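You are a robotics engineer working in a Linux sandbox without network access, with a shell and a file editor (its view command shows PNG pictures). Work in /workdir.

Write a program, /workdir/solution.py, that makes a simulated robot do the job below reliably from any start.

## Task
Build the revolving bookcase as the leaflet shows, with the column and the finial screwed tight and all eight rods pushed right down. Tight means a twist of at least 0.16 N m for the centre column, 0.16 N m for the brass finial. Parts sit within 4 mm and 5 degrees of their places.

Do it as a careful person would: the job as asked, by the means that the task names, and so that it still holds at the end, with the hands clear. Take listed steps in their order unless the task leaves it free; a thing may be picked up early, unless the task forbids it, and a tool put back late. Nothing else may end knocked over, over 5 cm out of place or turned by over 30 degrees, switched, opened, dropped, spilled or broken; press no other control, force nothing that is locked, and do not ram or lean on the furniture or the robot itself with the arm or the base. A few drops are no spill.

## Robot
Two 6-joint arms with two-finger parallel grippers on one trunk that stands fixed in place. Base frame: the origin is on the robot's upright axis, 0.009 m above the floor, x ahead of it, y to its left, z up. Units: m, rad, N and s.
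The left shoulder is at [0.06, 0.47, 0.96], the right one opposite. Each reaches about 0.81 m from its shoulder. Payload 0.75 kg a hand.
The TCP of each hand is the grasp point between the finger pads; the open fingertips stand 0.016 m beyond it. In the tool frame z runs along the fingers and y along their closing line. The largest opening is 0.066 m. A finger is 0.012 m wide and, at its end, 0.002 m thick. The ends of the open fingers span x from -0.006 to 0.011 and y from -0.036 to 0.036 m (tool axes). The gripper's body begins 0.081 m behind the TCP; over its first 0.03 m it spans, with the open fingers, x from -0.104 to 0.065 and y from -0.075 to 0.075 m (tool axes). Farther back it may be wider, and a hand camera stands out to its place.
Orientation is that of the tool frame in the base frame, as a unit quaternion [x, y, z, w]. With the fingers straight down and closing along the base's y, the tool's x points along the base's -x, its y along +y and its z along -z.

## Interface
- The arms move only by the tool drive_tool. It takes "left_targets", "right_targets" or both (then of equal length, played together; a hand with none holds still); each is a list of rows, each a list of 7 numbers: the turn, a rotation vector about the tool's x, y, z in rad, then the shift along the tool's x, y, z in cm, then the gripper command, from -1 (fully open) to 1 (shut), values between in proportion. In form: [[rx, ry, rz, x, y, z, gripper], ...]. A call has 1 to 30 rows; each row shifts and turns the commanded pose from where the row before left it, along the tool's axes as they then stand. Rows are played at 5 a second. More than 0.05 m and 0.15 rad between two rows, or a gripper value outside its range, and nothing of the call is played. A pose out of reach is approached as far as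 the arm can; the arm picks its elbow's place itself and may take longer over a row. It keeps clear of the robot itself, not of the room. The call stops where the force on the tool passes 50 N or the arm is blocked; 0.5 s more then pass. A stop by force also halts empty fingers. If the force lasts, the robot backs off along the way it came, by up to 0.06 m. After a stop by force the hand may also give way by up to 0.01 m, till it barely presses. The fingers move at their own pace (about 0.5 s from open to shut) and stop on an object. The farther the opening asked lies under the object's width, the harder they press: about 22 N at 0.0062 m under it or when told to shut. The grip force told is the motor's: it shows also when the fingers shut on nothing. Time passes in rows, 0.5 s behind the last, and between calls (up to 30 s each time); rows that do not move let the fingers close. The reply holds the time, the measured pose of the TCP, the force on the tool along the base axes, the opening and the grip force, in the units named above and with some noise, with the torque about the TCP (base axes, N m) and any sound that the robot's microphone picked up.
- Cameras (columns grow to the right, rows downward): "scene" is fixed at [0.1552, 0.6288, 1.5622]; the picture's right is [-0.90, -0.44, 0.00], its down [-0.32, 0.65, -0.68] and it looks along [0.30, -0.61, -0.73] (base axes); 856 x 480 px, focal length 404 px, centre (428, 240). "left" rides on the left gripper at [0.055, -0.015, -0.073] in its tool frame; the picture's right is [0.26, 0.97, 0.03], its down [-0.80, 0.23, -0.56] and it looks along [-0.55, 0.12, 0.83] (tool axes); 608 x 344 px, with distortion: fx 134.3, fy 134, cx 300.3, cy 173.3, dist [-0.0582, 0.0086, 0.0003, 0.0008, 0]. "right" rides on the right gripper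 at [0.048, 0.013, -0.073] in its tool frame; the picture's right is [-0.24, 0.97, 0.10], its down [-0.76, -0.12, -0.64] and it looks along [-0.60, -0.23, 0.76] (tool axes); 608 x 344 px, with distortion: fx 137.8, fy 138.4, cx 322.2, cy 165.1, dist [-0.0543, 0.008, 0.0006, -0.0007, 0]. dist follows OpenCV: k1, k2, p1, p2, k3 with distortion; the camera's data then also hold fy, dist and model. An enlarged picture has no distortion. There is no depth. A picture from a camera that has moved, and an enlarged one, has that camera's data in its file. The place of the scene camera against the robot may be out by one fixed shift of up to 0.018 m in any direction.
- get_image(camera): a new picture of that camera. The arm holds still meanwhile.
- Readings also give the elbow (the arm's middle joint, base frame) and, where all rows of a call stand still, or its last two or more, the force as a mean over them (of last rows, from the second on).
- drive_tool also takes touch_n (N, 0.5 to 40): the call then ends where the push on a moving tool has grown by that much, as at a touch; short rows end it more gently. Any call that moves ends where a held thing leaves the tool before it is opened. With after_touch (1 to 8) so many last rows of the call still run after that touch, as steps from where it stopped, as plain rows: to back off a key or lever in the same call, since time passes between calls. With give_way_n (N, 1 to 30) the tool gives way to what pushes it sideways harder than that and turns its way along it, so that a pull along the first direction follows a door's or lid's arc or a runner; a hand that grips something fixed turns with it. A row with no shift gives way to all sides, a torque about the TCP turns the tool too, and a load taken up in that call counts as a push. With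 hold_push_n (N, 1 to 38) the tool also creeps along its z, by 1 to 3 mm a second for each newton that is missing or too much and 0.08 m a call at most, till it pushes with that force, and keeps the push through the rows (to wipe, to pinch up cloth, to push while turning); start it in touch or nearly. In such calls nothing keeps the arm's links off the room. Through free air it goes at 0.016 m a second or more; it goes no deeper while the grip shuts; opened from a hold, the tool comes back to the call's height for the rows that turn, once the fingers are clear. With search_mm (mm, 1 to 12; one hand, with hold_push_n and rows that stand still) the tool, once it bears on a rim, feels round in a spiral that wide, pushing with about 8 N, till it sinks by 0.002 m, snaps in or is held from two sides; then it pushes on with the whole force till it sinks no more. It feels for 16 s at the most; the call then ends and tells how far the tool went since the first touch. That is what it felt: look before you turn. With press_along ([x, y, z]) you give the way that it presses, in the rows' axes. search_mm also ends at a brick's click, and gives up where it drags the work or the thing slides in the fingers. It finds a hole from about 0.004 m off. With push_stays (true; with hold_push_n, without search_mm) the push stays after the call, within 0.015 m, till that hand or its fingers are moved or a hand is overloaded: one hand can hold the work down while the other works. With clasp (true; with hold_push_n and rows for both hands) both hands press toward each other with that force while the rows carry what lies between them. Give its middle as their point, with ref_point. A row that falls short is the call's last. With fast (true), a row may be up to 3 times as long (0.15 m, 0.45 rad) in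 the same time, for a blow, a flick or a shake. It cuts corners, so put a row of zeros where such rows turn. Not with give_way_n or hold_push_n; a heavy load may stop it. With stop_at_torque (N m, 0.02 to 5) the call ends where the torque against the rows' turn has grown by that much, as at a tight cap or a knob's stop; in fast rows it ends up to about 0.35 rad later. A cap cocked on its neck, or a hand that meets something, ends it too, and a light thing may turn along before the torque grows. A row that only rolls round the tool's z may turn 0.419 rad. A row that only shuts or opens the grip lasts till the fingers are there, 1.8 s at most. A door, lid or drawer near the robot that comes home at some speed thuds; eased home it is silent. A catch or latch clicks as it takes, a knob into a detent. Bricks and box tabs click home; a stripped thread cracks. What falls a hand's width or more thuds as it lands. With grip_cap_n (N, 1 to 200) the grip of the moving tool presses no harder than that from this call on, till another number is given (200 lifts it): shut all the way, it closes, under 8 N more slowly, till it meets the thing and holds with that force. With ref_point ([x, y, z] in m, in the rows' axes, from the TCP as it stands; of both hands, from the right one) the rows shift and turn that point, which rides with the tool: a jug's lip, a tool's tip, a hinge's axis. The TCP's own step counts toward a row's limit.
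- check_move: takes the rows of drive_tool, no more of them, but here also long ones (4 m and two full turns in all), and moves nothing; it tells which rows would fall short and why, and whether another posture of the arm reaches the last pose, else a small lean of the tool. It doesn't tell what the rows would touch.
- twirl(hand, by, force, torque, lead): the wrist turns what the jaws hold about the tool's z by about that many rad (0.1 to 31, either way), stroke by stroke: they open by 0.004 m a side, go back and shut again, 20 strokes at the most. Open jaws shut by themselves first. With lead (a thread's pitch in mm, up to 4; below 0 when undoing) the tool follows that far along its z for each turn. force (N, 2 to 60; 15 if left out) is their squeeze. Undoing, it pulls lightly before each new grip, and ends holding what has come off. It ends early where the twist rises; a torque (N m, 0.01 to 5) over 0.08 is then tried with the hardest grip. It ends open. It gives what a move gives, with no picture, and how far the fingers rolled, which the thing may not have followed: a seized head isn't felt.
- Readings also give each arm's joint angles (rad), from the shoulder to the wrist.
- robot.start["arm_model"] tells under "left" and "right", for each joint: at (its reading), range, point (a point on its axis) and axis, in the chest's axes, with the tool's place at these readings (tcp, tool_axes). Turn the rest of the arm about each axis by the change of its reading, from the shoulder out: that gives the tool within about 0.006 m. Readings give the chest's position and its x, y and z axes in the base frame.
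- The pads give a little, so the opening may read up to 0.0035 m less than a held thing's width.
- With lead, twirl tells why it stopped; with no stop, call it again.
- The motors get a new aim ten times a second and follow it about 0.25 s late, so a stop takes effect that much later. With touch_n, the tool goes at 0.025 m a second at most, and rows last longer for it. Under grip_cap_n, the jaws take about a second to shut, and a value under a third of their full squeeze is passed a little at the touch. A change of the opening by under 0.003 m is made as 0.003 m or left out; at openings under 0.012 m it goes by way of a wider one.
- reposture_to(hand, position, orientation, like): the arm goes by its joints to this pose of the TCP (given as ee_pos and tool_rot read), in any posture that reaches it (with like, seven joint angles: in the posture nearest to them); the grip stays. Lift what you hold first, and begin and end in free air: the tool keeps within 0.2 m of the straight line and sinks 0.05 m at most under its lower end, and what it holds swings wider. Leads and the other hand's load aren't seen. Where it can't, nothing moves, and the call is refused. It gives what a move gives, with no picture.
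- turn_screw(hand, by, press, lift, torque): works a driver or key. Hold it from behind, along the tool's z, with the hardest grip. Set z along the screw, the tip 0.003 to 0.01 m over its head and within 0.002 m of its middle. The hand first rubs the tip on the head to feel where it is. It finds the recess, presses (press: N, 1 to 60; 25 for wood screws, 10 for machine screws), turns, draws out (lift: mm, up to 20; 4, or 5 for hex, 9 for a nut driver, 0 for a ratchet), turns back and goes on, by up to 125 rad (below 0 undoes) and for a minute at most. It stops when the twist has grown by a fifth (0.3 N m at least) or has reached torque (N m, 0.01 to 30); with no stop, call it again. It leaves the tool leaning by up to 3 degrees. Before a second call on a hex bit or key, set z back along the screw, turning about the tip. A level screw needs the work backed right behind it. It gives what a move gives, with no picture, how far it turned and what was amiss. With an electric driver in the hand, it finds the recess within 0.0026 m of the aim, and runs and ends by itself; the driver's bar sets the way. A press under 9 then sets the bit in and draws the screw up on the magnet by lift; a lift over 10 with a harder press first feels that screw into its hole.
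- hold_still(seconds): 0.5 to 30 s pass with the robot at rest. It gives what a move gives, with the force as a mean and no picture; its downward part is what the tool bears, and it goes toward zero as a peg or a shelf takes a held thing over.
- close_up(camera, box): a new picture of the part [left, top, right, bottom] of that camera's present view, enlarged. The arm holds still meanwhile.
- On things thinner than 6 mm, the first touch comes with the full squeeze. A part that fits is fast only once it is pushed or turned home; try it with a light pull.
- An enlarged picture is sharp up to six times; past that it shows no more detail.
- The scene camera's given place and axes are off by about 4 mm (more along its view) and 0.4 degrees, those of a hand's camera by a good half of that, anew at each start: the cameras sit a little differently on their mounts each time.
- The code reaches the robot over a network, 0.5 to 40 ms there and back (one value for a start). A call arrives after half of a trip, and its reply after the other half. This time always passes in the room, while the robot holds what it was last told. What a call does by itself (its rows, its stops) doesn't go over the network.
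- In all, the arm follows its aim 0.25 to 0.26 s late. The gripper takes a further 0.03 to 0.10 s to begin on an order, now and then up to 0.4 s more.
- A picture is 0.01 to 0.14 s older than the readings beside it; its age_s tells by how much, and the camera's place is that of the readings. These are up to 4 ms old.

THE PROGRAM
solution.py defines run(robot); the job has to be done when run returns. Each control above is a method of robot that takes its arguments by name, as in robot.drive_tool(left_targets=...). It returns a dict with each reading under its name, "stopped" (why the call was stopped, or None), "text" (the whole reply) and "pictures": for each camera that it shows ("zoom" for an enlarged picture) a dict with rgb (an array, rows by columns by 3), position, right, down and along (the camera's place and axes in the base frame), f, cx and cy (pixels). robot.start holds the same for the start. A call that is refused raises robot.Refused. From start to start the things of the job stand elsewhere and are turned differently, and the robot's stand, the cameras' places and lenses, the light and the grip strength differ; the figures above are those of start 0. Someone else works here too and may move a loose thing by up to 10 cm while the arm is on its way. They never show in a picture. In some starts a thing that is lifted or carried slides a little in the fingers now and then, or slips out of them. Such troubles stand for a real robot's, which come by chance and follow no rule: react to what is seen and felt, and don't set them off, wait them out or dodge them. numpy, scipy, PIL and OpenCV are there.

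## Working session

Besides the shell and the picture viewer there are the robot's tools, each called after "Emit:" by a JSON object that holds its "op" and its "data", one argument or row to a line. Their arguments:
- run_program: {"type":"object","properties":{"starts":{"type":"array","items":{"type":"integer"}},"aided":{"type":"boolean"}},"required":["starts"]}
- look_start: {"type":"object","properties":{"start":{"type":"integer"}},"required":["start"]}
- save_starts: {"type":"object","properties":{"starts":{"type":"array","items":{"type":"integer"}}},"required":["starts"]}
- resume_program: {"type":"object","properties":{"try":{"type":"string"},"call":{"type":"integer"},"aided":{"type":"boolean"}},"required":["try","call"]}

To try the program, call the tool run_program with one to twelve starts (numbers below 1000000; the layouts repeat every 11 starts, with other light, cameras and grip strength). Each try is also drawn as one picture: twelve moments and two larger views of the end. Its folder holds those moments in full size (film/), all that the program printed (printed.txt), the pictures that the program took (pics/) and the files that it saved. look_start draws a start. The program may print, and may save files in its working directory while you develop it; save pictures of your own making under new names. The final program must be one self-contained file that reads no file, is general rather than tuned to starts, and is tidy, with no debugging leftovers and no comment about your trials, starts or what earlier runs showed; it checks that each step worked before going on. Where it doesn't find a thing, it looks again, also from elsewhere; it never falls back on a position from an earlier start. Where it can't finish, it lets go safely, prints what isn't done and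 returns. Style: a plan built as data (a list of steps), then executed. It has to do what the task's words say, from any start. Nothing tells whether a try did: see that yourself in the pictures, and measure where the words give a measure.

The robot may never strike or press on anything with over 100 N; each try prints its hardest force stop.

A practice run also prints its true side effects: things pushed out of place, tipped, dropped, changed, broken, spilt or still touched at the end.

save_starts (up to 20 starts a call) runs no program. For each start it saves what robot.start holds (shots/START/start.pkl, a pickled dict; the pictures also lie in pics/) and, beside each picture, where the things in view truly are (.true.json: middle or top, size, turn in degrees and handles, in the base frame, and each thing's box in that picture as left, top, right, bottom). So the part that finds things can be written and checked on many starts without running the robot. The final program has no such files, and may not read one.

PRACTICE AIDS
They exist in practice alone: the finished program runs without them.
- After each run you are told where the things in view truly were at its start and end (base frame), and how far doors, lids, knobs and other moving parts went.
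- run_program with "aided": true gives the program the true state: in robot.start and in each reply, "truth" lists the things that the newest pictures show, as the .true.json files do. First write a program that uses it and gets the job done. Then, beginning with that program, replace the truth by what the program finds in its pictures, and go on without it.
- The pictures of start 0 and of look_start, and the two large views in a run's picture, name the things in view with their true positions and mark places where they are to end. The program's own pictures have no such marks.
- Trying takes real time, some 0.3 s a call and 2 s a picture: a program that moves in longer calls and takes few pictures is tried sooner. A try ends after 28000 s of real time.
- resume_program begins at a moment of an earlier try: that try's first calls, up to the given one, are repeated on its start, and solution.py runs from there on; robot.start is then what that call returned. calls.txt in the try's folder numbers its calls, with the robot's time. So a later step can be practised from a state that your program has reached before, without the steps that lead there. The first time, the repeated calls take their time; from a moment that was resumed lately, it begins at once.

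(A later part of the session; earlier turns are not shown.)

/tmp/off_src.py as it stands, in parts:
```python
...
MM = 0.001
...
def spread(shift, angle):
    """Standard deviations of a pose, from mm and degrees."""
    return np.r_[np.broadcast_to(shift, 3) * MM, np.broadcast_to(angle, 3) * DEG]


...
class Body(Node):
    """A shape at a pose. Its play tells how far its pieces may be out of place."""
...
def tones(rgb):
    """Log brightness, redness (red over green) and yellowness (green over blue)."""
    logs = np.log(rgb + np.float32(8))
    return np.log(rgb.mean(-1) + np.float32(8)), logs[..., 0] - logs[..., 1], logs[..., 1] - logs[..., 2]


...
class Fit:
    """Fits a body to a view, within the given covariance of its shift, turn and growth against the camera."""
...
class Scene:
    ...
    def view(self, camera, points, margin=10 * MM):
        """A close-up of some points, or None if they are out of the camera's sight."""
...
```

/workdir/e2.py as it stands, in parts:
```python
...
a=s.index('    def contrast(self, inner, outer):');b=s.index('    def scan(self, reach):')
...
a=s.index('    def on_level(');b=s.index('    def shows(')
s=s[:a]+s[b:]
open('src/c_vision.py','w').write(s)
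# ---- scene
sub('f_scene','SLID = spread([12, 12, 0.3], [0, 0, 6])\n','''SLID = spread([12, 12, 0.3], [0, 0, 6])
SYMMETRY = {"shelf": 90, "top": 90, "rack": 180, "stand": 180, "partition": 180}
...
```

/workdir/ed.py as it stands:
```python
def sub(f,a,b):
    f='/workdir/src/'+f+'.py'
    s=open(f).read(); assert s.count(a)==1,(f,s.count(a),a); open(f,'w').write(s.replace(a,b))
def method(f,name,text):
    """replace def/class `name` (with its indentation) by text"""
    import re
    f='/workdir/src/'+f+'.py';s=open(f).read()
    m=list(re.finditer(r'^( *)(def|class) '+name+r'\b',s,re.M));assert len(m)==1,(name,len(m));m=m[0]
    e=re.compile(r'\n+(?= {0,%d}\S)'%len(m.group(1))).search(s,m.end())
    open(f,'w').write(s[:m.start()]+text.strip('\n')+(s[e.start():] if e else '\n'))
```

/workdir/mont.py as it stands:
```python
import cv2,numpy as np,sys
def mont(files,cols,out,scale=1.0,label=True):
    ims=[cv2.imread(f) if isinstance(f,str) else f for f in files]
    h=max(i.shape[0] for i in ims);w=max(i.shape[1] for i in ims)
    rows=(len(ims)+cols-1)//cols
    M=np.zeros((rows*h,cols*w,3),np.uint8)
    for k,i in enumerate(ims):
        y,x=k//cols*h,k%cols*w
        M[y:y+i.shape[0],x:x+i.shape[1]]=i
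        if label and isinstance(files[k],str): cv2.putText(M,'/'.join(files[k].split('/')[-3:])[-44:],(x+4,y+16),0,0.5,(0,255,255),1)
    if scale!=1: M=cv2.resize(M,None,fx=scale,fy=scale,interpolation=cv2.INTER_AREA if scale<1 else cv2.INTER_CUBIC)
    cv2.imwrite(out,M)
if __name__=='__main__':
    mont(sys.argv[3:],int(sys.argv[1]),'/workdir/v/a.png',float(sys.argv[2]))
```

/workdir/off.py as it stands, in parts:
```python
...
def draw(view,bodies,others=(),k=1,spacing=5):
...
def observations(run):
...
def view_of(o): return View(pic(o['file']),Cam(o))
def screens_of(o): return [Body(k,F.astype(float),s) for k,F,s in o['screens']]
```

View /workdir/v/a.png

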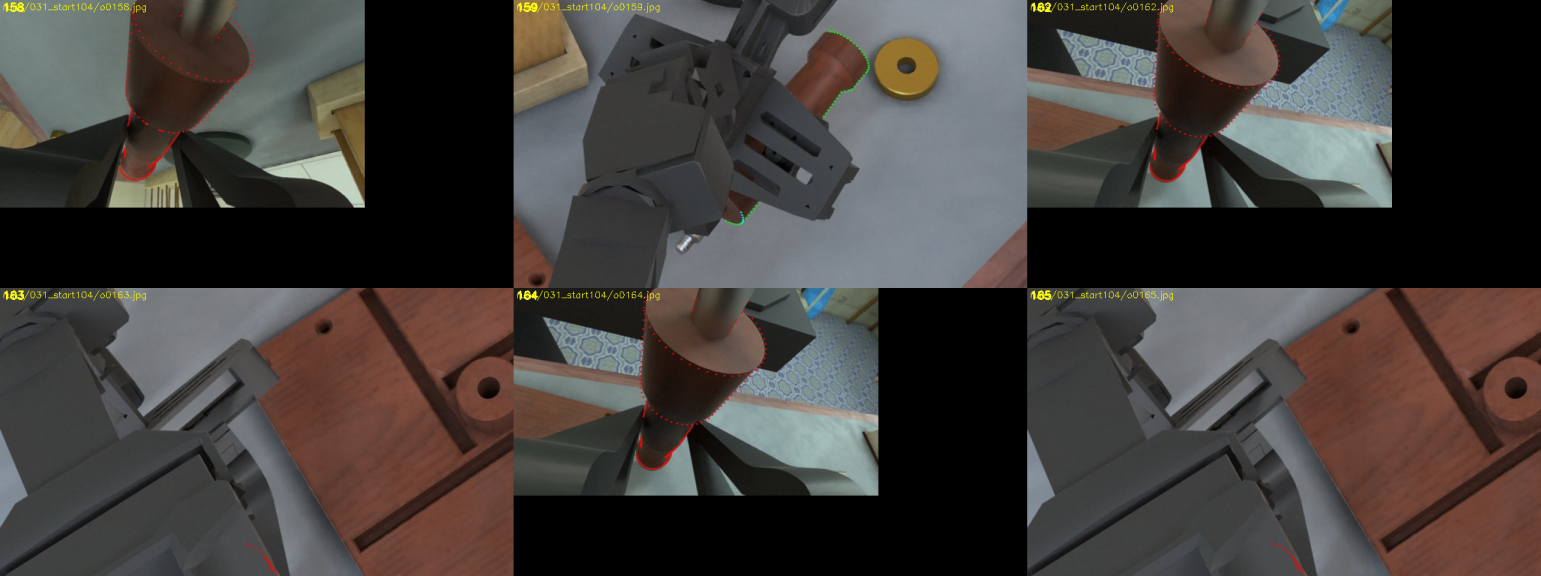

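View /workdir/runs/031_start109/film.png

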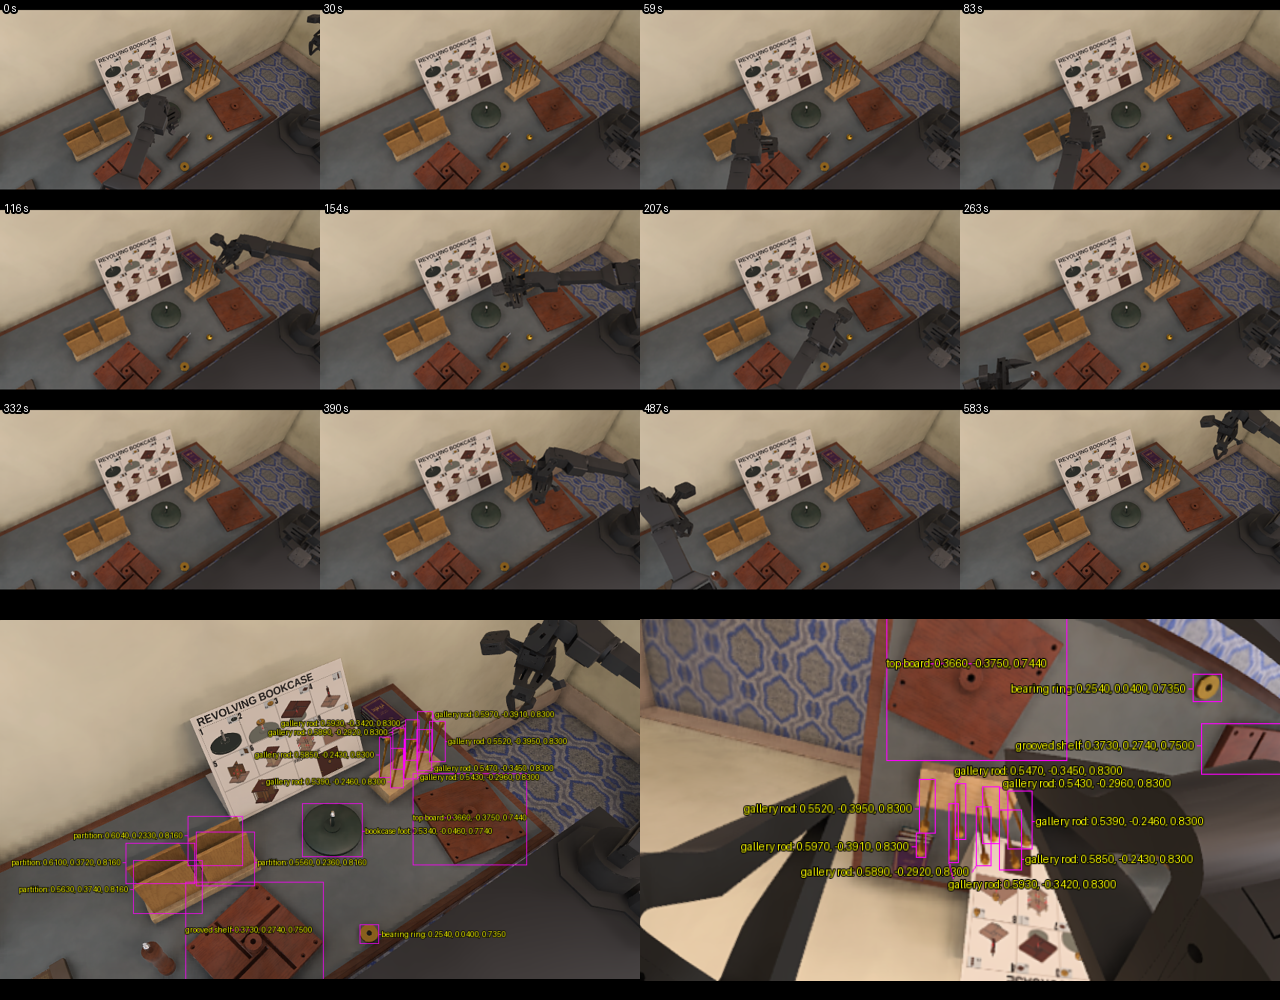

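```bash
cd /workdir && cat src/c_vision.py; sed -n 52,92p src/g_plan.py
```

```text
# ---------------------------------------------------------------- pictures and edges

def ramp(value, zero, one):
    return np.clip((value - zero) / (one - zero), 0, 1)


def tones(rgb):
    """Log brightness, redness (red over green) and yellowness (green over blue)."""
    logs = np.log(rgb + np.float32(8))
    return np.log(rgb.mean(-1) + np.float32(8)), logs[..., 0] - logs[..., 1], logs[..., 1] - logs[..., 2]


def likeness(material, bright, red, yellow):
    """How well tones suit a material, from 0 to 1."""
    if material == RED:
        return ramp(red, 0.1, 0.24) * ramp(red - 0.8 * yellow, -0.06, 0.08)
    if material == OAK:
        return ramp(red + yellow, 0.2, 0.42) * ramp(red - yellow, 0.3, 0.12)
    if material == BRASS:
        return ramp(yellow, 0.22, 0.5) * ramp(yellow - red, 0.08, 0.3)
    if material == POLISHED:
        return ramp(red + yellow, 0.1, 0.35)
    if material == PINE:
        return ramp(red + yellow, 0.15, 0.32) * ramp(red - yellow, 0.12, 0.0)
    if material == IRON:
        return ramp(red, 0.12, 0.04) * ramp(yellow, 0.35, 0.2)
    return ramp(np.abs(red) + np.abs(yellow), 0.6, 0.3) if material == STEEL else 0.8


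def contrast(materials, kinds, inner, outer):
    """Scores from 0 to 1 how well pairs of tones, in one row for each edge sample, suit the two sides of its edge."""
    score = np.zeros(inner.shape[1:], np.float32)
    for material in np.unique(materials):
        rows = materials == material
        within, beyond = inner[:, rows], outer[:, rows]
        shade, redder, yellower = within - beyond
        tint = np.hypot(redder, 0.7 * yellower)
        if material == IRON:
            outline = 0.6 * np.maximum(-shade, 0.4 * shade) + 1.5 * tint
        elif material in (STEEL, POLISHED, GLARE):
            outline = np.hypot(0.6 * shade, tint)
        else:
            outline = np.hypot(0.2 * shade, tint) * (1 - 0.7 * likeness(material, *beyond))
        strength = np.choose(kinds[rows], [outline, np.hypot(0.35 * shade, tint), np.hypot(0.8 * shade, tint), 0.4 * np.maximum(shade, 0)])
        score[rows] = likeness(material, *within) * strength ** 2 / (strength ** 2 + 0.13 ** 2)
    return score


def colour_cast(rgb):
    """The gains that make the picture's greyish parts grey."""
    pixels = cv2.resize(rgb, None, fx=0.25, fy=0.25, interpolation=cv2.INTER_AREA).reshape(-1, 3).astype(np.float32)
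    bright, red, yellow = tones(pixels)
    usable = (bright > np.log(40)) & (bright < np.log(190))
    centre = np.zeros(2)
    for width in (0.25, 0.15, 0.1, 0.07):
        near = usable & (np.hypot(red - centre[0], yellow - centre[1]) < width)
        if near.sum() > 50:
            centre = np.array([np.median(red[near]), np.median(yellow[near])])
    return np.exp([-centre[0], 0, centre[1]]).astype(np.float32)


class View:
    """An undistorted picture and the estimated pose of its camera."""

    def __init__(self, picture, camera):
        self.rgb = cv2.GaussianBlur(picture["rgb"].astype(np.float32), (0, 0), 0.7) * camera.gains
        self.f, self.centre = float(picture["f"]), np.array([picture["cx"], picture["cy"]], float) - 0.5
        self.size = np.array(self.rgb.shape[1::-1])
        self.frame, self.camera = camera.frame, camera
        self.blurred = {1: self.rgb}

    def project(self, points):
        local = apply(inverse(self.frame), points)
        return self.f * local[..., :2] / np.maximum(local[..., 2:], 1e-3) + self.centre

    def rays(self, pixels):
        flat = (np.asarray(pixels, float) - self.centre) / self.f
        return unit(np.concatenate([flat, np.ones_like(flat[..., :1])], -1) @ self.frame[:3, :3].T)

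    def shows(self, pixels, margin=2):
        return ((pixels > margin) & (pixels < self.size - 1 - margin)).all(-1)

    def sample(self, pixels, coarse=1):
        if coarse not in self.blurred:
            self.blurred[coarse] = cv2.GaussianBlur(self.rgb, (0, 0), 0.55 * coarse)
        grid = pixels.reshape(len(pixels), -1, 2).astype(np.float32)
        out = cv2.remap(self.blurred[coarse], grid, None, cv2.INTER_LINEAR, borderMode=cv2.BORDER_REPLICATE)
        return out.reshape(*pixels.shape[:-1], 3)


def cast_rays(eye, rays, bodies):
    """The distance and the material at which each ray first meets one of the bodies."""
    reach, material = np.full(len(rays), np.inf), np.full(len(rays), -1)
    for body in bodies:
        middle, radius = body.ball()
        near = np.flatnonzero(norm(middle - eye) ** 2 - (rays @ (middle - eye)) ** 2 < radius ** 2)
        for shape in body.shapes if len(near) else ():
            distance, found = shape.hit(body.local(eye), rays[near] @ body.frame[:3, :3] / (body.size * MM))
            first = distance < reach[near]
            reach[near[first]], material[near[first]] = distance[first], found[first]
    return reach, material


class Edges:
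    """The edges of a body that a view should show, and how well the picture bears them out nearby."""

    def __init__(self, view, body, others, spacing=6.0):
        eye = view.frame[:3, 3]
        corners = body.corners()
        distance = max(norm(corners.mean(0) - eye), 0.05)
        step = min(spacing * distance / view.f, np.ptp(corners, axis=0).max() / 12) / MM
        shapes = body.shapes + MARKS.get(body.kind, [])
        rows = np.concatenate([np.zeros((0, 11))] + [row for shape in shapes for row in shape.edges(body.local(eye), step)])
        rows = rows[view.shows(view.project(body.at(rows[:, :3])), 4)]
        points = body.at(rows[:, :3])
        pixels = view.project(points)
        along = unit(view.project(body.at(rows[:, :3] + 0.1 * rows[:, 3:6])) - pixels)
        across = along[:, ::-1] * [1, -1]
        outward = view.project(body.at(rows[:, :3] + 0.1 * rows[:, 6:9])) - pixels
        across *= np.where((across * outward).sum(1) < 0, -1, 1)[:, None]
        depth = np.linalg.norm(points - eye, axis=1)
        beside = view.rays(pixels + 2 * across)
        own, behind = cast_rays(eye, beside, [body])
        foreign, backdrop = cast_rays(eye, beside, others)
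        front = np.minimum(cast_rays(eye, unit(points - eye), [body])[0] + 4 * MM,
                           cast_rays(eye, view.rays(pixels - 2 * across), others)[0])
        backdrop = np.where(own < foreign, behind, backdrop)
        kind = np.select([rows[:, 9] != OUTLINE, backdrop == rows[:, 10], np.isin([backdrop, rows[:, 10]], WOODS).all(0)],
                         [rows[:, 9], CREASE, OVERLAP], OUTLINE)
        seen = (front > depth - 2 * MM) & (foreign > depth - 3 * MM - 6 * depth / view.f)
        self.view = view
        self.points, self.pixels, self.across = points[seen], pixels[seen], across[seen]
        self.kind, self.material = kind[seen].astype(int), rows[seen, 10]

    def __len__(self):
        return len(self.points)

    def thinned(self, count):
        """A few of the edge samples, spread over the outline."""
        rows = np.flatnonzero(self.kind == self.kind.min())
        rows = rows[np.linspace(0, len(rows) - 1, count).astype(int)]
        few = copy.copy(self)
        few.points, few.across, few.kind, few.material = self.points[rows], self.across[rows], self.kind[rows], self.material[rows]
        return few

    def jacobian(self, origin):
        """Pixels that each edge moves outward per shift, turn about the origin and growth of the body."""
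        local = apply(inverse(self.view.frame), self.points)
        slope = np.c_[self.across, -(self.across * local[:, :2]).sum(1) / local[:, 2]] * self.view.f / local[:, 2:]
        slope, lever = slope @ self.view.frame[:3, :3].T, self.points - origin
        return np.c_[slope, np.cross(lever, slope), (lever * slope).sum(1)]

    def scan(self, reach):
        """Scores every offset, up to reach pixels across each edge, as the edge's true place."""
        coarse = int(np.clip(np.ceil(reach / 28), 1, 6))
        half = int(np.ceil(reach / coarse))
        offsets = np.arange(-half - 3, half + 4) * coarse
        along = self.across[:, ::-1] * [1, -1]
        line = self.pixels[:, None] + offsets[:, None] * self.across[:, None]
        strips = self.view.sample(line[:, None] + (np.array([-1.5, 0, 1.5]) * coarse)[:, None, None] * along[:, None, None], coarse)
        rgb = strips.mean(1)
        tone, middle = np.array(tones(rgb)), np.s_[:, 3:-3]
        score = contrast(self.material, self.kind[:, None], tone[..., 1:-5], tone[..., 5:-1])
        slope = np.linalg.norm(rgb[:, 2:] - rgb[:, :-2], axis=-1)
        sideways = np.linalg.norm(strips[:, 2] - strips[:, 0], axis=-1)[middle] / 1.5
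        score *= ramp(sideways / (slope[:, 2:-2] + 3), 1.0, 0.5) * self.view.shows(line[middle])
        self.offsets, self.score, self.slope, self.coarse = offsets[3:-3], score, slope[:, 1:-1], coarse

    def match(self, width):
        """The best offset within about width pixels for each edge sample, and its score."""
        before, here, after = self.slope[:, :-2], self.slope[:, 1:-1], self.slope[:, 2:]
        score = self.score * ((here >= before) & (here >= after))
        best = (score * np.exp(-0.5 * (self.offsets / width) ** 2)).argmax(1)
        pick = np.arange(len(best)), best
        bend = np.minimum(before[pick] + after[pick] - 2 * here[pick], -1e-6)
        return self.offsets[best] + self.coarse * np.clip(0.5 * (before[pick] - after[pick]) / bend, -0.5, 0.5), score[pick]


class Fit:
    """Fits a body to a view, within the given covariance of its shift, turn and growth against the camera."""

    def __init__(self, view, body, others, covariance):
        self.view, self.body, self.others = view, body, others
        values, vectors = np.linalg.eigh(covariance)
        self.root = vectors * np.sqrt(np.maximum(values, 1e-14))
        self.guess = np.zeros(7)
        self.information, self.gradient = np.zeros((7, 7)), np.zeros(7)
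        self.support, self.count = 0.0, 0
        spread = self.search()
        if spread:
            for width in np.geomspace(max(spread, 2.5), 1.5, 4) + body.play * view.f / norm(body.place - view.frame[:3, 3]):
                self.refine(width)
        self.found = self.placed()
        self.surprise = norm(self.guess)

    def placed(self):
        step = self.root @ self.guess
        return self.body.twin(nudged(self.body.frame, step[:6]), step[6])

    def search(self):
        """Narrows down the pose by sampling; returns the pixels of doubt that are left, or 0 if nothing shows."""
        edges = Edges(self.view, self.body, self.others, 9.0)
        if len(edges) < 6:
            return 0
        moves = edges.jacobian(self.body.place) @ self.root
        doubt = np.percentile(np.linalg.norm(moves, axis=1), 90)
        edges.scan(np.clip(3.5 * doubt, 6, 160))
        random = np.random.default_rng(0)
        mean, root = np.zeros(7), 1.3 * np.eye(7)
        for blur in np.geomspace(max(0.5 * doubt, 1.5), max(0.06 * doubt, 1.2), 6) / edges.coarse:
            score = cv2.GaussianBlur(cv2.dilate(edges.score, np.ones((1, int(blur) * 2 + 1))), (int(blur) * 4 + 3, 1), 0.7 * blur)
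            trials = mean + random.standard_normal((500, 7)) @ root.T
            index = np.rint((moves @ trials.T - edges.offsets[0]) / edges.coarse).astype(int)
            total = np.take_along_axis(score, index.clip(0, score.shape[1] - 1), 1).mean(0) - 0.004 * (trials ** 2).sum(1)
            best = trials[np.argsort(-total)[:40]]
            mean, root = best[:20].mean(0), np.linalg.cholesky(1.3 * np.cov(best.T) + 1e-6 * np.eye(7))
        self.guess = best[0]
        return max(0.12 * doubt, 2.0)

    def refine(self, width):
        body = self.placed()
        edges = Edges(self.view, body, self.others)
        self.count = len(edges)
        if not self.count:
            self.support = 0.0
            return
        edges.scan(2.5 * width)
        offsets, score = edges.match(width)
        jacobian = edges.jacobian(body.place)
        moves, step = jacobian @ self.root, np.zeros(7)
        trust = np.where((edges.kind == CREASE) | (edges.material == STEEL), 0.3, 1.0)
        for _ in range(4):
            weight = trust * score / (1 + ((offsets - moves @ step) / (0.6 * width)) ** 2) ** 2
            step = np.linalg.solve(moves.T @ (moves * weight[:, None]) + np.eye(7), moves.T @ (weight * offsets) - self.guess)
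        self.guess = self.guess + step
        rest = offsets - moves @ step
        self.information, self.gradient = jacobian.T @ (jacobian * weight[:, None]), jacobian.T @ (weight * rest)
        slack = 1.0 + (0.25 * MM + body.play) * self.view.f / norm(edges.points.mean(0) - self.view.frame[:3, 3])
        self.support = np.average((np.abs(rest) < slack) * ramp(score, 0.1, 0.35), weights=trust)


class Sweep:
    """Tries a body at many places in a view, heeding only the edges that the known bodies neither hide nor explain."""

    def __init__(self, view, known):
        grid = np.stack(np.meshgrid(*(np.arange(0, count, 2) for count in view.size)), -1)
        reach, material = cast_rays(view.frame[:3, 3], view.rays(grid.reshape(-1, 2)), known)
        reach = np.minimum(reach, 9).reshape(grid.shape[:2]).astype(np.float32)
        reach *= cv2.morphologyEx(reach, cv2.MORPH_GRADIENT, np.ones((3, 3))) < 25 * MM
        self.view, self.layers = view, np.dstack([reach, material.reshape(reach.shape).astype(np.float32)])

    def best(self, body, shifts, step):
        """The best score of the body at any of the shifts, which are a step apart, and the pose that gets it."""
        view, eye = self.view, self.view.frame[:3, 3]
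        body, shifts = body.twin(shifted(body.frame, shifts.mean(0))), shifts - shifts.mean(0)
        middle, radius = body.ball()
        zoom = view.f / norm(middle - eye)
        edges = Edges(view, body, [], 0.5 * radius * zoom)
        if len(edges) < 10:
            return 0.0, body.frame
        for some, keep in ((edges.thinned(16), 60), (edges, 1)):
            points = some.points[:, None] + shifts
            pixels = view.project(points)
            reach, backdrop = cv2.split(cv2.remap(self.layers, pixels.astype(np.float32) / 2, None, cv2.INTER_NEAREST))
            across = max(0.7 * step * zoom, 1.5) * some.across[:, None]
            inner, outer = (np.array(tones(view.sample(pixels + side * across))) for side in (-1, 1))
            kinds = np.where(backdrop == some.material[:, None], CREASE, some.kind[:, None])
            score = contrast(np.where(some.material == POLISHED, BRASS, some.material), kinds, inner, outer)
            shown = reach > np.linalg.norm(points - eye, axis=-1) - 6 * MM
            score = np.average(score * shown, 0, np.where(some.kind < CREASE, 1, 0.1))
            shifts = shifts[np.argsort(-score)[:keep]]
        return score.max(), shifted(body.frame, shifts[0])
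                               for a, b in zip(knots, knots[1:])] + [knots[-1:]])
        angle, radius, height, share, lean = rows.T
        outward = rotations(2, angle)
        axes = outward @ rotations(1, -lean) @ rotations(2, share * twist - angle) @ Rotation.from_rotvec(np.outer(share, tipping)).as_matrix()
        return arm.linkage.solve(pose(level(arm.shoulder) + radius[:, None] * outward[..., 0] + np.outer(height, EZ), axes @ start[:3, :3]))

    def travel(self, arm, goal, margin=25 * MM):
        """Takes the tool, and what it holds, to a pose by a free path."""
        opening = max(arm.width, arm.opening)
        ends = np.array([arm.joints, arm.linkage.solve(goal)])
        if not np.isfinite(ends).all():
            raise Setback("a pose is out of reach")
        tight = self.clearance(arm, ends, opening)
        low, high = np.minimum(JOINT_RANGE[0], ends.min(0) - 0.01), np.maximum(JOINT_RANGE[1], ends.max(0) + 0.01)
        best, least = None, np.inf
        for path in self.routes(arm, goal):
            if ((path > low) & (path < high)).all() and np.abs(np.diff(np.r_[ends[:1], path], axis=0)).max() < 0.25:
                hand = arm.balls(np.r_[ends, path], opening)[0]
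                away = np.linalg.norm(hand[2:, None] - hand[:2], axis=-1).mean(-1)
                wanted = np.minimum((tight - 2 * MM + 0.2 * away).min(1), margin)
                short = (wanted - self.clearance(arm, path, opening)).max()
                if short < least:
                    best, least = path, short
                if short <= 0:
                    break
        if least > 0.6 * margin:
            raise Setback("no free path")
        arm.follow(best, 0.9, 40 * MM)

    def routes(self, arm, goal):
        """Paths to a pose, the plainest first. Boards are kept level."""
        heights, ends = (arm.tool.place[2], goal[2, 3]), np.array([arm.joints, arm.linkage.solve(goal)])
        most_lean = 0 if arm.load and arm.load.kind in ("shelf", "top") else 0.6
        yield self.path(arm, goal, [])
        for rise, pull in itertools.product(np.arange(0, 0.21, 0.04), (0, 0.06, 0.12)):
            yield self.path(arm, goal, [(share, max(heights) + rise, pull, 0) for share in (0, 1)])
        for count in range(500):
            shares = np.sort(np.clip(self.random.uniform([-0.2, 0, 0.7], [0.3, 1, 1.2]), 0, 1))
            rise, pull, lean = self.random.random((3, 1)) * self.random.uniform(0.2, 1, (3, 3)) * [[0.35], [0.3], [most_lean]]
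            yield self.path(arm, goal, list(zip(shares, np.interp(shares, (0, 1), heights) + rise, pull - 0.04, lean)))
            if most_lean and (count > 150 or not arm.load):
```

```bash
cd /workdir && cat src/b_shapes.py; cat st.py
```

```text
# ---------------------------------------------------------------- shapes (in mm, at nominal size)

RED, OAK, PINE, BRASS, POLISHED, IRON, STEEL, GLARE, HOLLOW, HAND = range(10)
WOODS = RED, OAK, PINE
OUTLINE, OVERLAP, CREASE, RIM = range(4)


def edge_rows(points, tangents, outward, kind, material):
    """Edge samples as rows: point, tangent, outward direction, kind of edge, material."""
    rows = np.empty((len(points), 11))
    rows[:, :3], rows[:, 3:6], rows[:, 6:9], rows[:, 9], rows[:, 10] = points, tangents, outward, kind, material
    return rows


def line_rows(a, b, outward, kind, material, spacing):
    count = int(np.clip(round(norm(b - a) / spacing), 0, 160))
    share = (np.arange(count) + 0.5) / max(count, 1)
    return edge_rows(a + share[:, None] * (b - a), unit(b - a), outward, kind, material)


def outside(excess):
    """Signed distance from a box, given by how much a point exceeds it along each axis."""
    return np.linalg.norm(np.maximum(excess, 0), axis=-1) + np.minimum(excess.max(-1), 0)


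class Block:
    """A box with bevelled edges."""

    def __init__(self, low, high, material, bevel=1.0):
        self.low, self.high = np.array(low, float), np.array(high, float)
        self.material, self.bevel = material, bevel

    def corners(self):
        return np.array([np.where([i & 1, i & 2, i & 4], self.high, self.low) for i in range(8)])

    def skin(self):
        ticks = [np.linspace(a, b, 2 + int((b - a) / 24)) for a, b in zip(self.low, self.high)]
        return np.stack(np.meshgrid(*ticks), -1).reshape(-1, 3)

    def distance(self, points):
        return outside(np.maximum(self.low - points, points - self.high))

    def edges(self, eye, spacing):
        middle, half = (self.low + self.high) / 2, (self.high - self.low) / 2 - self.bevel
        rows = []
        for k in range(3):
            along, first, second = np.roll(np.eye(3), -k, axis=0)
            for a, b in ((first, second), (first, -second), (-first, second), (-first, -second)):
                core = middle + (a + b) * half
                faces = [face for face in (a, b) if (eye - core) @ face > self.bevel]
                if faces:
                    outward = unit(np.cross(along, eye - core))
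                    outward *= np.sign(outward @ (a + b)) or 1
                    kind, bulge = (OUTLINE, outward) if len(faces) == 1 else (CREASE, unit(a + b))
                    grazing = unit(eye - core) @ min(faces, key=lambda face: face @ outward) < 0.2
                    ends = core + self.bevel * bulge + np.outer([-1, 1], along * half)
                    rows.append(line_rows(*ends, outward, kind, GLARE if grazing else self.material, spacing))
        return rows

    def hit(self, eye, rays):
        rays = np.where(np.abs(rays) < 1e-12, 1e-12, rays)
        a, b = (self.low - eye) / rays, (self.high - eye) / rays
        near, far = np.minimum(a, b).max(1), np.maximum(a, b).min(1)
        return np.where((near < far) & (near > 0), near, np.inf), np.full(len(rays), self.material)


class Turned:
    """A solid of revolution about z; the profile lists radius, height and the material from there on."""

    def __init__(self, *profile):
        self.r, self.z, self.material = np.array(profile, float).T
        self.normal = unit(np.c_[np.diff(self.z), -np.diff(self.r)])

    def corners(self):
        ring = np.array([heading(a) for a in np.arange(8) * np.pi / 4])
        return np.concatenate([r * ring + z * EZ for r, z in zip(self.r, self.z)])

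    def skin(self):
        heights = np.linspace(self.z.min(), self.z.max(), 2 + int(np.ptp(self.z) / 15))[1:-1]
        return np.concatenate([self.corners(), heights[:, None] * EZ])

    def distance(self, points):
        flat = np.c_[np.hypot(points[:, 0], points[:, 1]), points[:, 2]][:, None]
        start, run = np.c_[self.r, self.z][:-1], np.c_[np.diff(self.r), np.diff(self.z)]
        share = np.clip(((flat - start) * run).sum(-1) / (run * run).sum(-1), 0, 1)
        nearest = np.linalg.norm(flat - start - share[..., None] * run, axis=-1).min(1)
        solid = self.material != HOLLOW
        return np.where(flat[:, 0, 0] < np.interp(points[:, 2], self.z[solid], self.r[solid], 0, 0), -nearest, nearest)

    def edges(self, eye, spacing):
        away, facing = max(norm(eye[:2]), 1e-6), bearing(eye)
        rows = []
        for i, (out, up) in enumerate(self.normal):
            if out > 0.05 and self.material[i] != HOLLOW:
                limit = (self.r[i] - up / out * (eye[2] - self.z[i])) / away
                for side in (1, -1) if abs(limit) < 1 else ():
                    radial = heading(facing + side * np.arccos(limit))
                    a, b = (self.r[j] * radial + self.z[j] * EZ for j in (i, i + 1))
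                    rows.append(line_rows(a, b, out * radial + up * EZ, OUTLINE, self.material[i], spacing))
            if i and self.r[i] > 0 and self.normal[i - 1, 0] * up - self.normal[i - 1, 1] * out > 0:
                rows.append(self.ridge(i, eye, spacing))
        return rows

    def ridge(self, i, eye, spacing):
        count = int(np.clip(2 * np.pi * self.r[i] / spacing, 8, 240))
        angle = np.arange(count) * 2 * np.pi / count
        radial = np.c_[np.cos(angle), np.sin(angle), np.zeros(count)]
        points = self.r[i] * radial + self.z[i] * EZ
        before, after = (out * radial + up * EZ for out, up in self.normal[i - 1:i + 1])
        first, second = (((eye - points) * n).sum(1) > 0 for n in (before, after))
        tangents = np.cross(EZ, radial)
        if self.material[i] == HOLLOW:
            return edge_rows(points, tangents, -radial, RIM, self.material[i - 1])[first]
        if self.material[i - 1] == HOLLOW:
            return edge_rows(points, tangents, -radial, RIM, self.material[i])[second]
        rows = edge_rows(points, tangents, before + after, np.where(first & second, CREASE, OUTLINE),
                         np.where(first, self.material[i - 1], self.material[i]))
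        return rows[first | second if self.normal[i - 1] @ self.normal[i] < 0.5 else first ^ second]

    def hit(self, eye, rays):
        out, up = self.normal.T
        r0, r1, z0, z1 = self.r[:-1], self.r[1:], self.z[:-1], self.z[1:]
        rise = np.where(np.abs(rays[:, 2:]) < 1e-12, 1e-12, rays[:, 2:])
        aa, ab, bb = (rays[:, :2] ** 2).sum(1)[:, None], (rays[:, :2] @ eye[:2])[:, None], eye[:2] @ eye[:2]
        flat = np.abs(out) < 0.02
        slope = -up / np.where(flat, 1, out)
        base = r0 + slope * (eye[2] - z0)
        a, b, c = aa - (slope * rise) ** 2, ab - base * slope * rise, bb - base ** 2
        with np.errstate(invalid="ignore", divide="ignore"):
            reach = np.where(flat, (z0 - eye[2]) / rise, (-b - np.sign(out) * np.sqrt(b * b - a * c)) / a)
            height, radius = eye[2] + reach * rise, np.sqrt(aa * reach ** 2 + 2 * ab * reach + bb)
            inside = np.where(flat, (radius - r0) * (radius - r1), (height - z0) * (height - z1)) <= 0
            reach = np.where(inside & (reach > 0), reach, np.inf)
        return reach.min(1), self.material[reach.argmin(1)]


class Recesses:
    """The dark mouths of a board's rod holes and grooves, repeated at each quarter turn."""

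    def __init__(self, hole_height, hole_radius, groove_height=None):
        self.hole_height, self.hole_radius, self.groove_height = hole_height, hole_radius, groove_height

    def edges(self, eye, spacing):
        if eye[2] < self.hole_height + 0.3 * norm(eye[:2]):
            return []
        count = int(np.clip(12 * self.hole_radius / spacing, 6, 20))
        radial = np.array([heading(a) for a in np.arange(count) * 2 * np.pi / count])
        mouth = self.hole_height * EZ + self.hole_radius * radial
        rows = [edge_rows(hole + mouth, np.cross(EZ, radial), -radial, RIM, RED) for hole in ROD_HOLES]
        for groove in GROOVES if self.groove_height else ():
            for side in (1, -1):
                for a, b, inward in (([-59, 4.4, 0], [59, 4.4, 0], -EY), ([60.5, -3, 0], [60.5, 3, 0], -EX)):
                    a, b = apply(groove, side * np.array([a, b])) + self.groove_height * EZ
                    rows.append(line_rows(a, b, groove[:3, :3] @ inward * side, RIM, RED, 1.5 * spacing))
        return rows


class Moved:
    """A shape away from the origin."""

    def __init__(self, shape, place):
        self.shape, self.place = shape, place

    def corners(self):
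        return self.shape.corners() + self.place

    def distance(self, points):
        return self.shape.distance(points - self.place)

    def edges(self, eye, spacing):
        return [rows + np.r_[self.place, np.zeros(8)] for rows in self.shape.edges(eye - self.place, spacing)]

    def hit(self, eye, rays):
        return self.shape.hit(eye - self.place, rays)


class Hull:
    """A convex piece of the robot, which only hides things."""

    def __init__(self, points):
        self.points, self.planes = np.array(points, float), ConvexHull(points).equations

    def corners(self):
        return self.points

    def hit(self, eye, rays):
        slope = rays @ self.planes[:, :3].T
        reach = -(self.planes @ np.r_[eye, 1]) / np.where(np.abs(slope) < 1e-12, 1e-12, slope)
        near, far = np.where(slope < 0, reach, 0).max(1), np.where(slope < 0, np.inf, reach).min(1)
        return np.where(near < far, near, np.inf), np.full(len(rays), HAND)


def finger(*sections):
    """A stretch of a finger from cross-sections: z, least x, greatest x, inner y, outer y."""
    return Hull([(x, y, z) for z, *span in sections for x in span[:2] for y in span[2:]])


SPINS = np.arange(0, 360, 15) * DEG
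ANY_TURN = np.array([upright((0, 0, 0), spin) for spin in SPINS])
QUARTERS = ANY_TURN[::6]
ROD_HOLES = np.array([apply(quarter, hole) for quarter in QUARTERS for hole in ([98.3, 57.1, 0], [98.3, 98.3, 0])])
GROOVES = QUARTERS @ pose([44.6, 25.7, 0])
RACK_SLOTS = [pose([x, y, 6]) for x in (-70, 70) for y in (-24, 24)]
STAND_HOLES = [pose([x, y, 6]) for x in (-75, -25, 25, 75) for y in (-23, 23)]

SHAPES = {
    "foot": [Turned((0, 0, IRON), (80.2, 0, IRON), (80.2, 9.8, IRON), (54.7, 15.3, IRON), (22, 20.5, IRON), (22, 26, IRON),
                    (6, 26, STEEL), (6, 75.7, STEEL), (3.8, 77, STEEL), (3.8, 87.5, STEEL), (2.8, 88.5, STEEL), (0, 88.5, STEEL))],
    "ring": [Turned((6.4, 0, BRASS), (20, 0, BRASS), (21, 1, BRASS), (21, 9, BRASS), (20, 10, BRASS),
                    (6.4, 10, HOLLOW), (6.4, 0, HOLLOW))],
    "shelf": [Block([-110, -110, 0], [110, 110, 16.5], RED, 0.6),
              Turned((19, 16.5, RED), (19, 39, RED), (18, 40, RED), (6.3, 40, HOLLOW), (6.3, 16.5, HOLLOW))],
    "column": [Turned((3.9, 12, HOLLOW), (3.9, 0, RED), (17.8, 0, RED), (17.8, 15.1, RED), (13.7, 21.5, RED),
                      (15.6, 59.3, RED), (13.6, 98.3, RED), (17.7, 104.6, RED), (17.7, 130, RED), (5.8, 130, STEEL),
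                      (5.8, 157, STEEL), (3.6, 158.5, STEEL), (3.6, 169, STEEL), (2.6, 170, STEEL), (0, 170, STEEL))],
    "partition": [Block([-60, -4, 0], [60, 4, 161], OAK, 0.6)],
    "top": [Block([-110, -110, 0], [110, 110, 10], RED, 0.6),
            Turned((18.7, 10, RED), (18.7, 27, RED), (17.7, 28, RED), (6.2, 28, HOLLOW), (6.2, 10, HOLLOW))],
    "rod": [Turned((0, 0, POLISHED), (1.2, 0, POLISHED), (2.9, 4, POLISHED), (2.9, 172.5, POLISHED), (7, 172.5, POLISHED),
                   (7, 185, POLISHED), (0, 189, POLISHED))],
    "finial": [Turned((0, 0, POLISHED), (14.5, 0, POLISHED), (14.5, 12.5, POLISHED), (13.5, 12.5, POLISHED),
                      (6, 18, POLISHED), (8.5, 23, POLISHED), (1.6, 31.5, POLISHED), (0, 31.5, POLISHED))],
    "rack": [Block([-140.2, -41.8, 0], [140.2, 41.8, 30.6], PINE)],
    "stand": [Block([-100.5, -42.7, 0], [100.5, 42.7, 37.7], PINE)],
    "plinth": [Block([-400, -600, 785], [175, 600, 835], HAND)],
    "link": [Block([-36, -36, -30], [36, 36, 335], HAND)],
    "palm": [Block([-22, -76, -104], [22, 76, -71], HAND), Block([-116, -25, -140], [-30, 25, -95], HAND),
             Block([-36, -36, -200], [36, 36, -100], HAND)],
}
for side, name in ((1, "finger"), (-1, "thumb")):
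    sections = np.array([(17, -3.5, 9.5, -0.7, 2), (-30, -20.5, 19.5, 4, 23), (-42, -25, 28, 5, 26),
                         (-56, -28, 29, 6.5, 26), (-75, -20, 20, 6.5, 26)]) * [1, 1, 1, side, side]
    SHAPES[name] = [finger(*sections[:2]), finger(*sections[1:])]
HOLDERS = {"rack": ("partition", RACK_SLOTS), "stand": ("rod", STAND_HOLES)}
MARKS = {"shelf": [Recesses(16.5, 4.4, 16.3)], "top": [Recesses(9.5, 3.3)]}
CORNERS = {kind: np.concatenate([shape.corners() for shape in shapes]) for kind, shapes in SHAPES.items()}
import re,sys,glob,collections,numpy as np
d=collections.defaultdict(list)
for f in glob.glob('runs/%s_start*/log.txt'%sys.argv[1]):
    for l in open(f):
        m=re.match(r'\[\d+\]\s+obs (\w+) (\w+) ([\d.]+) .*\[(.*)\] \[(.*)\]',l)
        if m: d[m[2],'scene' if m[1]=='scene' else 'hand'].append((float(m[3]),np.abs(np.array(m[5].split(),float)).max()))
b=[0,.54,.6,.65,.7,.75,.8,.9,1.01]
print(b)
for k in sorted(d):
    a=np.array(d[k]); print(k,np.histogram(a[:,0],np.array(b)+.001)[0],' big turns',np.histogram(a[a[:,1]>2,0],np.array(b)+.001)[0])
```

```bash
cd /workdir && cat off.py ev.py
```

```text
"""offline helpers: src + z_dev loaded, checkpoints and saved pictures"""
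import sys,glob,os,json
src=''.join(open(f).read() for f in sorted(glob.glob('/workdir/src/*.py')))+open('/workdir/z_dev.py').read()
open('/tmp/off_src.py','w').write(src)
exec(compile(src,'/tmp/off_src.py','exec'),globals())
from mont import mont
np.set_printoptions(precision=2)
D.log=open('/tmp/off_log.txt','w')
def load(run,n): return Upk(open('/workdir/runs/%s/ck%04d.pkl'%(run,n),'rb')).load()[2]
def zooms(run): return sorted(glob.glob('/workdir/runs/%s/pics/*zoom.png'%run),key=lambda f:int(os.path.basename(f).split('_')[0]))
def pic(f):
    p=json.load(open(f[:-3]+'json'));p['rgb']=cv2.imread(f)[:,:,::-1];return p
def draw(view,bodies,others=(),k=1,spacing=5):
    im=cv2.resize(np.clip(view.rgb,0,255).astype(np.uint8)[:,:,::-1],None,fx=k,fy=k,interpolation=cv2.INTER_CUBIC).copy()
    for b in bodies:
        e=Edges(view,b,[o for o in list(bodies)+list(others) if o is not b],spacing)
        if not len(e): continue
        e.scan(4);off,sc=e.match(1.5)
        for p,o,s in zip(e.pixels,off,sc):
            g=(abs(o)<1.5)*ramp(s,.1,.35)
            cv2.circle(im,tuple(int(x) for x in np.round(((p+0.5)*k-0.5)*16)),16,(0,int(255*g),int(255*(1-g))),-1,cv2.LINE_AA,4)
    return im
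class Cam:
    def __init__(s,o): s.gains,s.frame,s.name,s.place=o['gains'],o['frame'],o['cam'],o['frame'][:3,3]
def observations(run):
    out=[];f=open('/workdir/runs/%s/obs.pkl'%run,'rb');Z=zooms(run)
    while True:
        try: out.append(Upk(f).load())
        except EOFError: break
    fs=[json.load(open(z[:-3]+'json'))['f'] for z in Z]
    for k0 in range(len(Z)):
        if all(o['k']+k0<len(Z) and abs(fs[o['k']+k0]-o['f'])<.2 for o in out[:20]): break
    else: raise Exception('no match %d %d'%(len(Z),out[-1]['k']))
    out=[o for o in out if o['k']+k0<len(Z)]
    for o in out: o['file']=Z[o['k']+k0];o['run']=run
    return out
def view_of(o): return View(pic(o['file']),Cam(o))
def screens_of(o): return [Body(k,F.astype(float),s) for k,F,s in o['screens']]
"""ev.py kinds runs... : re-fit saved observations, support stats per kind and camera, and for displaced (false) poses"""
from off import *
def evaluate(O,neg=True):
    rng=np.random.default_rng(0);R={}
    for o in O:
        v,S=view_of(o),screens_of(o);b=Body(o['part'].kind,o['part'].frame,o['part'].size)
        f=Fit(v,b,S,o['cov']+np.diag(np.r_[spread(1,.5),0]**2));o['fit']=f;f.view=None
        if f.count<14: continue
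        g=0
        if neg:
            g=Fit(v,b.twin(shifted(b.frame,.06*heading(rng.uniform(0,7)))),S,o['cov']+np.diag(np.r_[spread([8,8,2],[2,2,4]),0]**2));g=g.support*(g.count>=14)*(norm(g.found.place-b.place)>.01)
        o['neg']=g
        R.setdefault((b.kind,o['cam']=='scene'),[]).append((f.support,g))
    for k,v in sorted(R.items()):
        v=np.array(v);print('%-10s %-5s n%-4d'%(k[0],['hand','scene'][k[1]],len(v)),np.percentile(v[:,0],[0,10,50,90]),'ok %.2f'%(v[:,0]>=TRUSTED).mean(),*(('| false',np.percentile(v[:,1],[50,90,100])) if neg else ()))
def pick(kinds,runs,n=40):
    O=[o for r in runs for o in observations(r)];out=[]
    for k in kinds:
        for sc in (0,1):
            L=[o for o in O if o['part'].kind==k and (o['cam']=='scene')==sc and o['n']>60];out+=L[::max(1,len(L)//n)]
    return out
def worst(O,n=6,cols=3,k=.7,skip=0):
    W=sorted([o for o in O if o['fit'].count>=14],key=lambda o:o['fit'].support)[skip:][:n]
    print([(o['run'],o['n'],round(o['fit'].support,2)) for o in W]);mont([draw(view_of(o),[o['fit'].found],screens_of(o)) for o in W],cols,'v/a.png',k)
if __name__=='__main__':
    O=pick(sys.argv[1].split(','),sys.argv[2:]);evaluate(O);worst(O)
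```

```bash
cd /workdir && R="031_start104 031_start109 029_start102 029_start103"; timeout 280 python3 ev.py column,rod,partition,top,finial $R; python3 - <<'E'
from ed import *
sub('c_vision','''        seen = (front > depth - 2 * MM) & (foreign > depth - 3 * MM - 6 * depth / view.f)
''','''        seen = np.flatnonzero((front > depth - 2 * MM) & (foreign > depth - 3 * MM - 6 * depth / view.f))
        cells = np.c_[pixels // (0.7 * step * MM * view.f / distance), across.round()]
        seen = np.sort(seen[np.unique(cells[seen], axis=0, return_index=True)[1]])
''')
E
timeout 280 python3 ev.py column,rod,partition,top,finial $R
```

```text
column     hand  n35   [0.13 0.32 0.79 0.9 ] ok 0.83 | false [0.04 0.39 0.67]
column     scene n29   [0.   0.   0.74 0.95] ok 0.66 | false [0.01 0.18 0.36]
finial     hand  n33   [0.7  0.82 0.91 0.97] ok 1.00 | false [0.   0.09 0.29]
finial     scene n10   [0.86 0.86 0.9  0.96] ok 1.00 | false [0.   0.16 0.4 ]
partition  hand  n44   [0.64 0.75 0.88 0.96] ok 1.00 | false [0.23 0.65 0.89]
partition  scene n47   [0.41 0.64 0.98 0.99] ok 0.94 | false [0.23 0.56 0.8 ]
rod        hand  n41   [0.45 0.72 0.91 1.  ] ok 0.95 | false [0.   0.55 0.97]
rod        scene n16   [0.7  0.84 0.94 0.99] ok 1.00 | false [0.05 0.48 0.68]
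top        hand  n48   [0.74 0.76 0.85 0.99] ok 1.00 | false [0.35 0.61 0.76]
top        scene n43   [0.72 0.8  0.88 0.95] ok 1.00 | false [0.25 0.32 0.43]
[('031_start104', 163, 0.0), ('031_start104', 165, 0.0), ('031_start104', 170, 0.0), ('031_start104', 172, 0.0), ('031_start104', 182, 0.0), ('031_start104', 184, 0.0)]
column     hand  n35   [0.11 0.34 0.79 0.91] ok 0.83 | false [0.04 0.39 0.66]
column     scene n29   [0.   0.   0.74 0.96] ok 0.66 | false [0.01 0.18 0.28]
finial     hand  n33   [0.7  0.83 0.92 0.97] ok 1.00 | false [0.   0.1  0.29]
finial     scene n10   [0.79 0.79 0.89 0.98] ok 1.00 | false [0.   0.22 0.37]
partition  hand  n44   [0.65 0.73 0.9  0.97] ok 1.00 | false [0.22 0.67 0.84]
partition  scene n47   [0.42 0.62 0.97 0.99] ok 0.91 | false [0.23 0.55 0.84]
rod        hand  n41   [0.45 0.72 0.91 1.  ] ok 0.95 | false [0.01 0.5  0.96]
rod        scene n16   [0.69 0.85 0.95 0.99] ok 1.00 | false [0.07 0.47 0.6 ]
top        hand  n48   [0.71 0.76 0.85 0.99] ok 1.00 | false [0.38 0.63 0.7 ]
top        scene n43   [0.71 0.8  0.88 0.95] ok 1.00 | false [0.26 0.34 0.43]
[('031_start104', 163, 0.0), ('031_start104', 165, 0.0), ('031_start104', 170, 0.0), ('031_start104', 172, 0.0), ('031_start104', 182, 0.0), ('031_start104', 184, 0.0)]
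```

View /workdir/v/a.png

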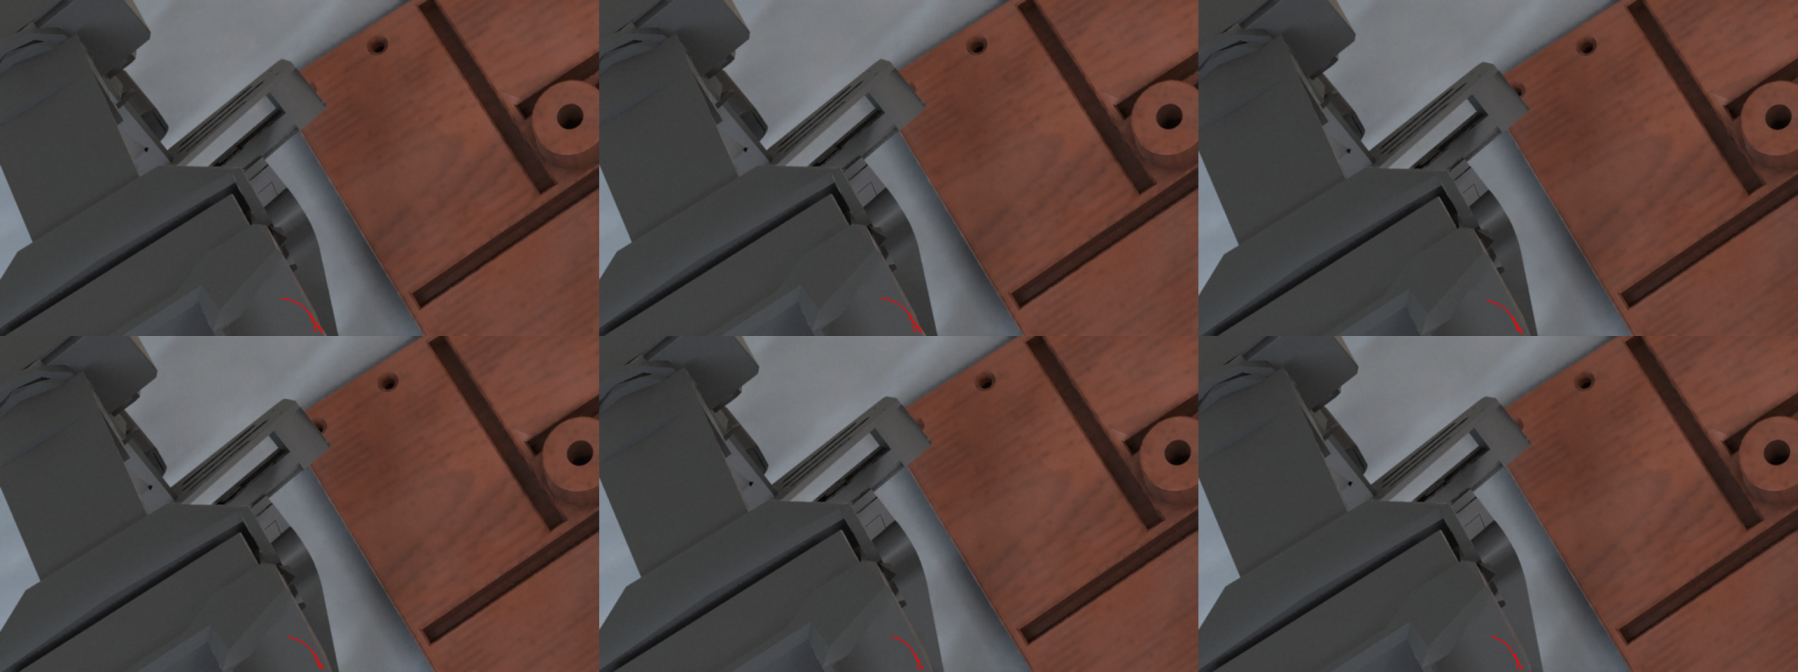

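```bash
cd /workdir && cat > t1.py <<'E'
from off import *
O=[o for o in observations('031_start104') if o['n'] in (152,162)]
ims=[]
for o in O:
    v,S=view_of(o),screens_of(o);b=Body(o['part'].kind,o['part'].frame,o['part'].size)
    f=Fit(v,b,S,o['cov']+np.diag(np.r_[spread(1,.5),0]**2));print(f.support,f.count,v.f,v.size,o['gains'])
    ims.append(draw(v,[f.found],S,k=2.5)[:,300:1200])
    for p in [(260,150),(230,230),(300,120),(215,280)]: print(p,v.rgb[p[1],p[0]],np.array(tones(v.rgb[p[1],p[0]])))
mont(ims,2,'v/a.png',.9)
E
timeout 100 python3 t1.py
```

```text
0.44769548291271877 172 254.8 [608 346] [0.89 1.   0.99]
(260, 150) [67.69 42.8  30.36] [4.01 0.4  0.28]
(230, 230) [89.02 78.62 63.18] [4.44 0.11 0.2 ]
(300, 120) [56.54 35.43 23.91] [3.84 0.4  0.31]
(215, 280) [132.87 146.74 140.18] [ 5.   -0.09  0.04]
0.3400710880894246 164 236.9 [608 346] [0.89 1.   0.99]
(260, 150) [28.91 16.01 10.87] [3.28 0.43 0.24]
(230, 230) [22.6  21.34 18.35] [3.36 0.04 0.11]
(300, 120) [109.97  81.32  69.06] [4.55 0.28 0.15]
(215, 280) [54.74 33.79 22.82] [3.81 0.41 0.3 ]
```

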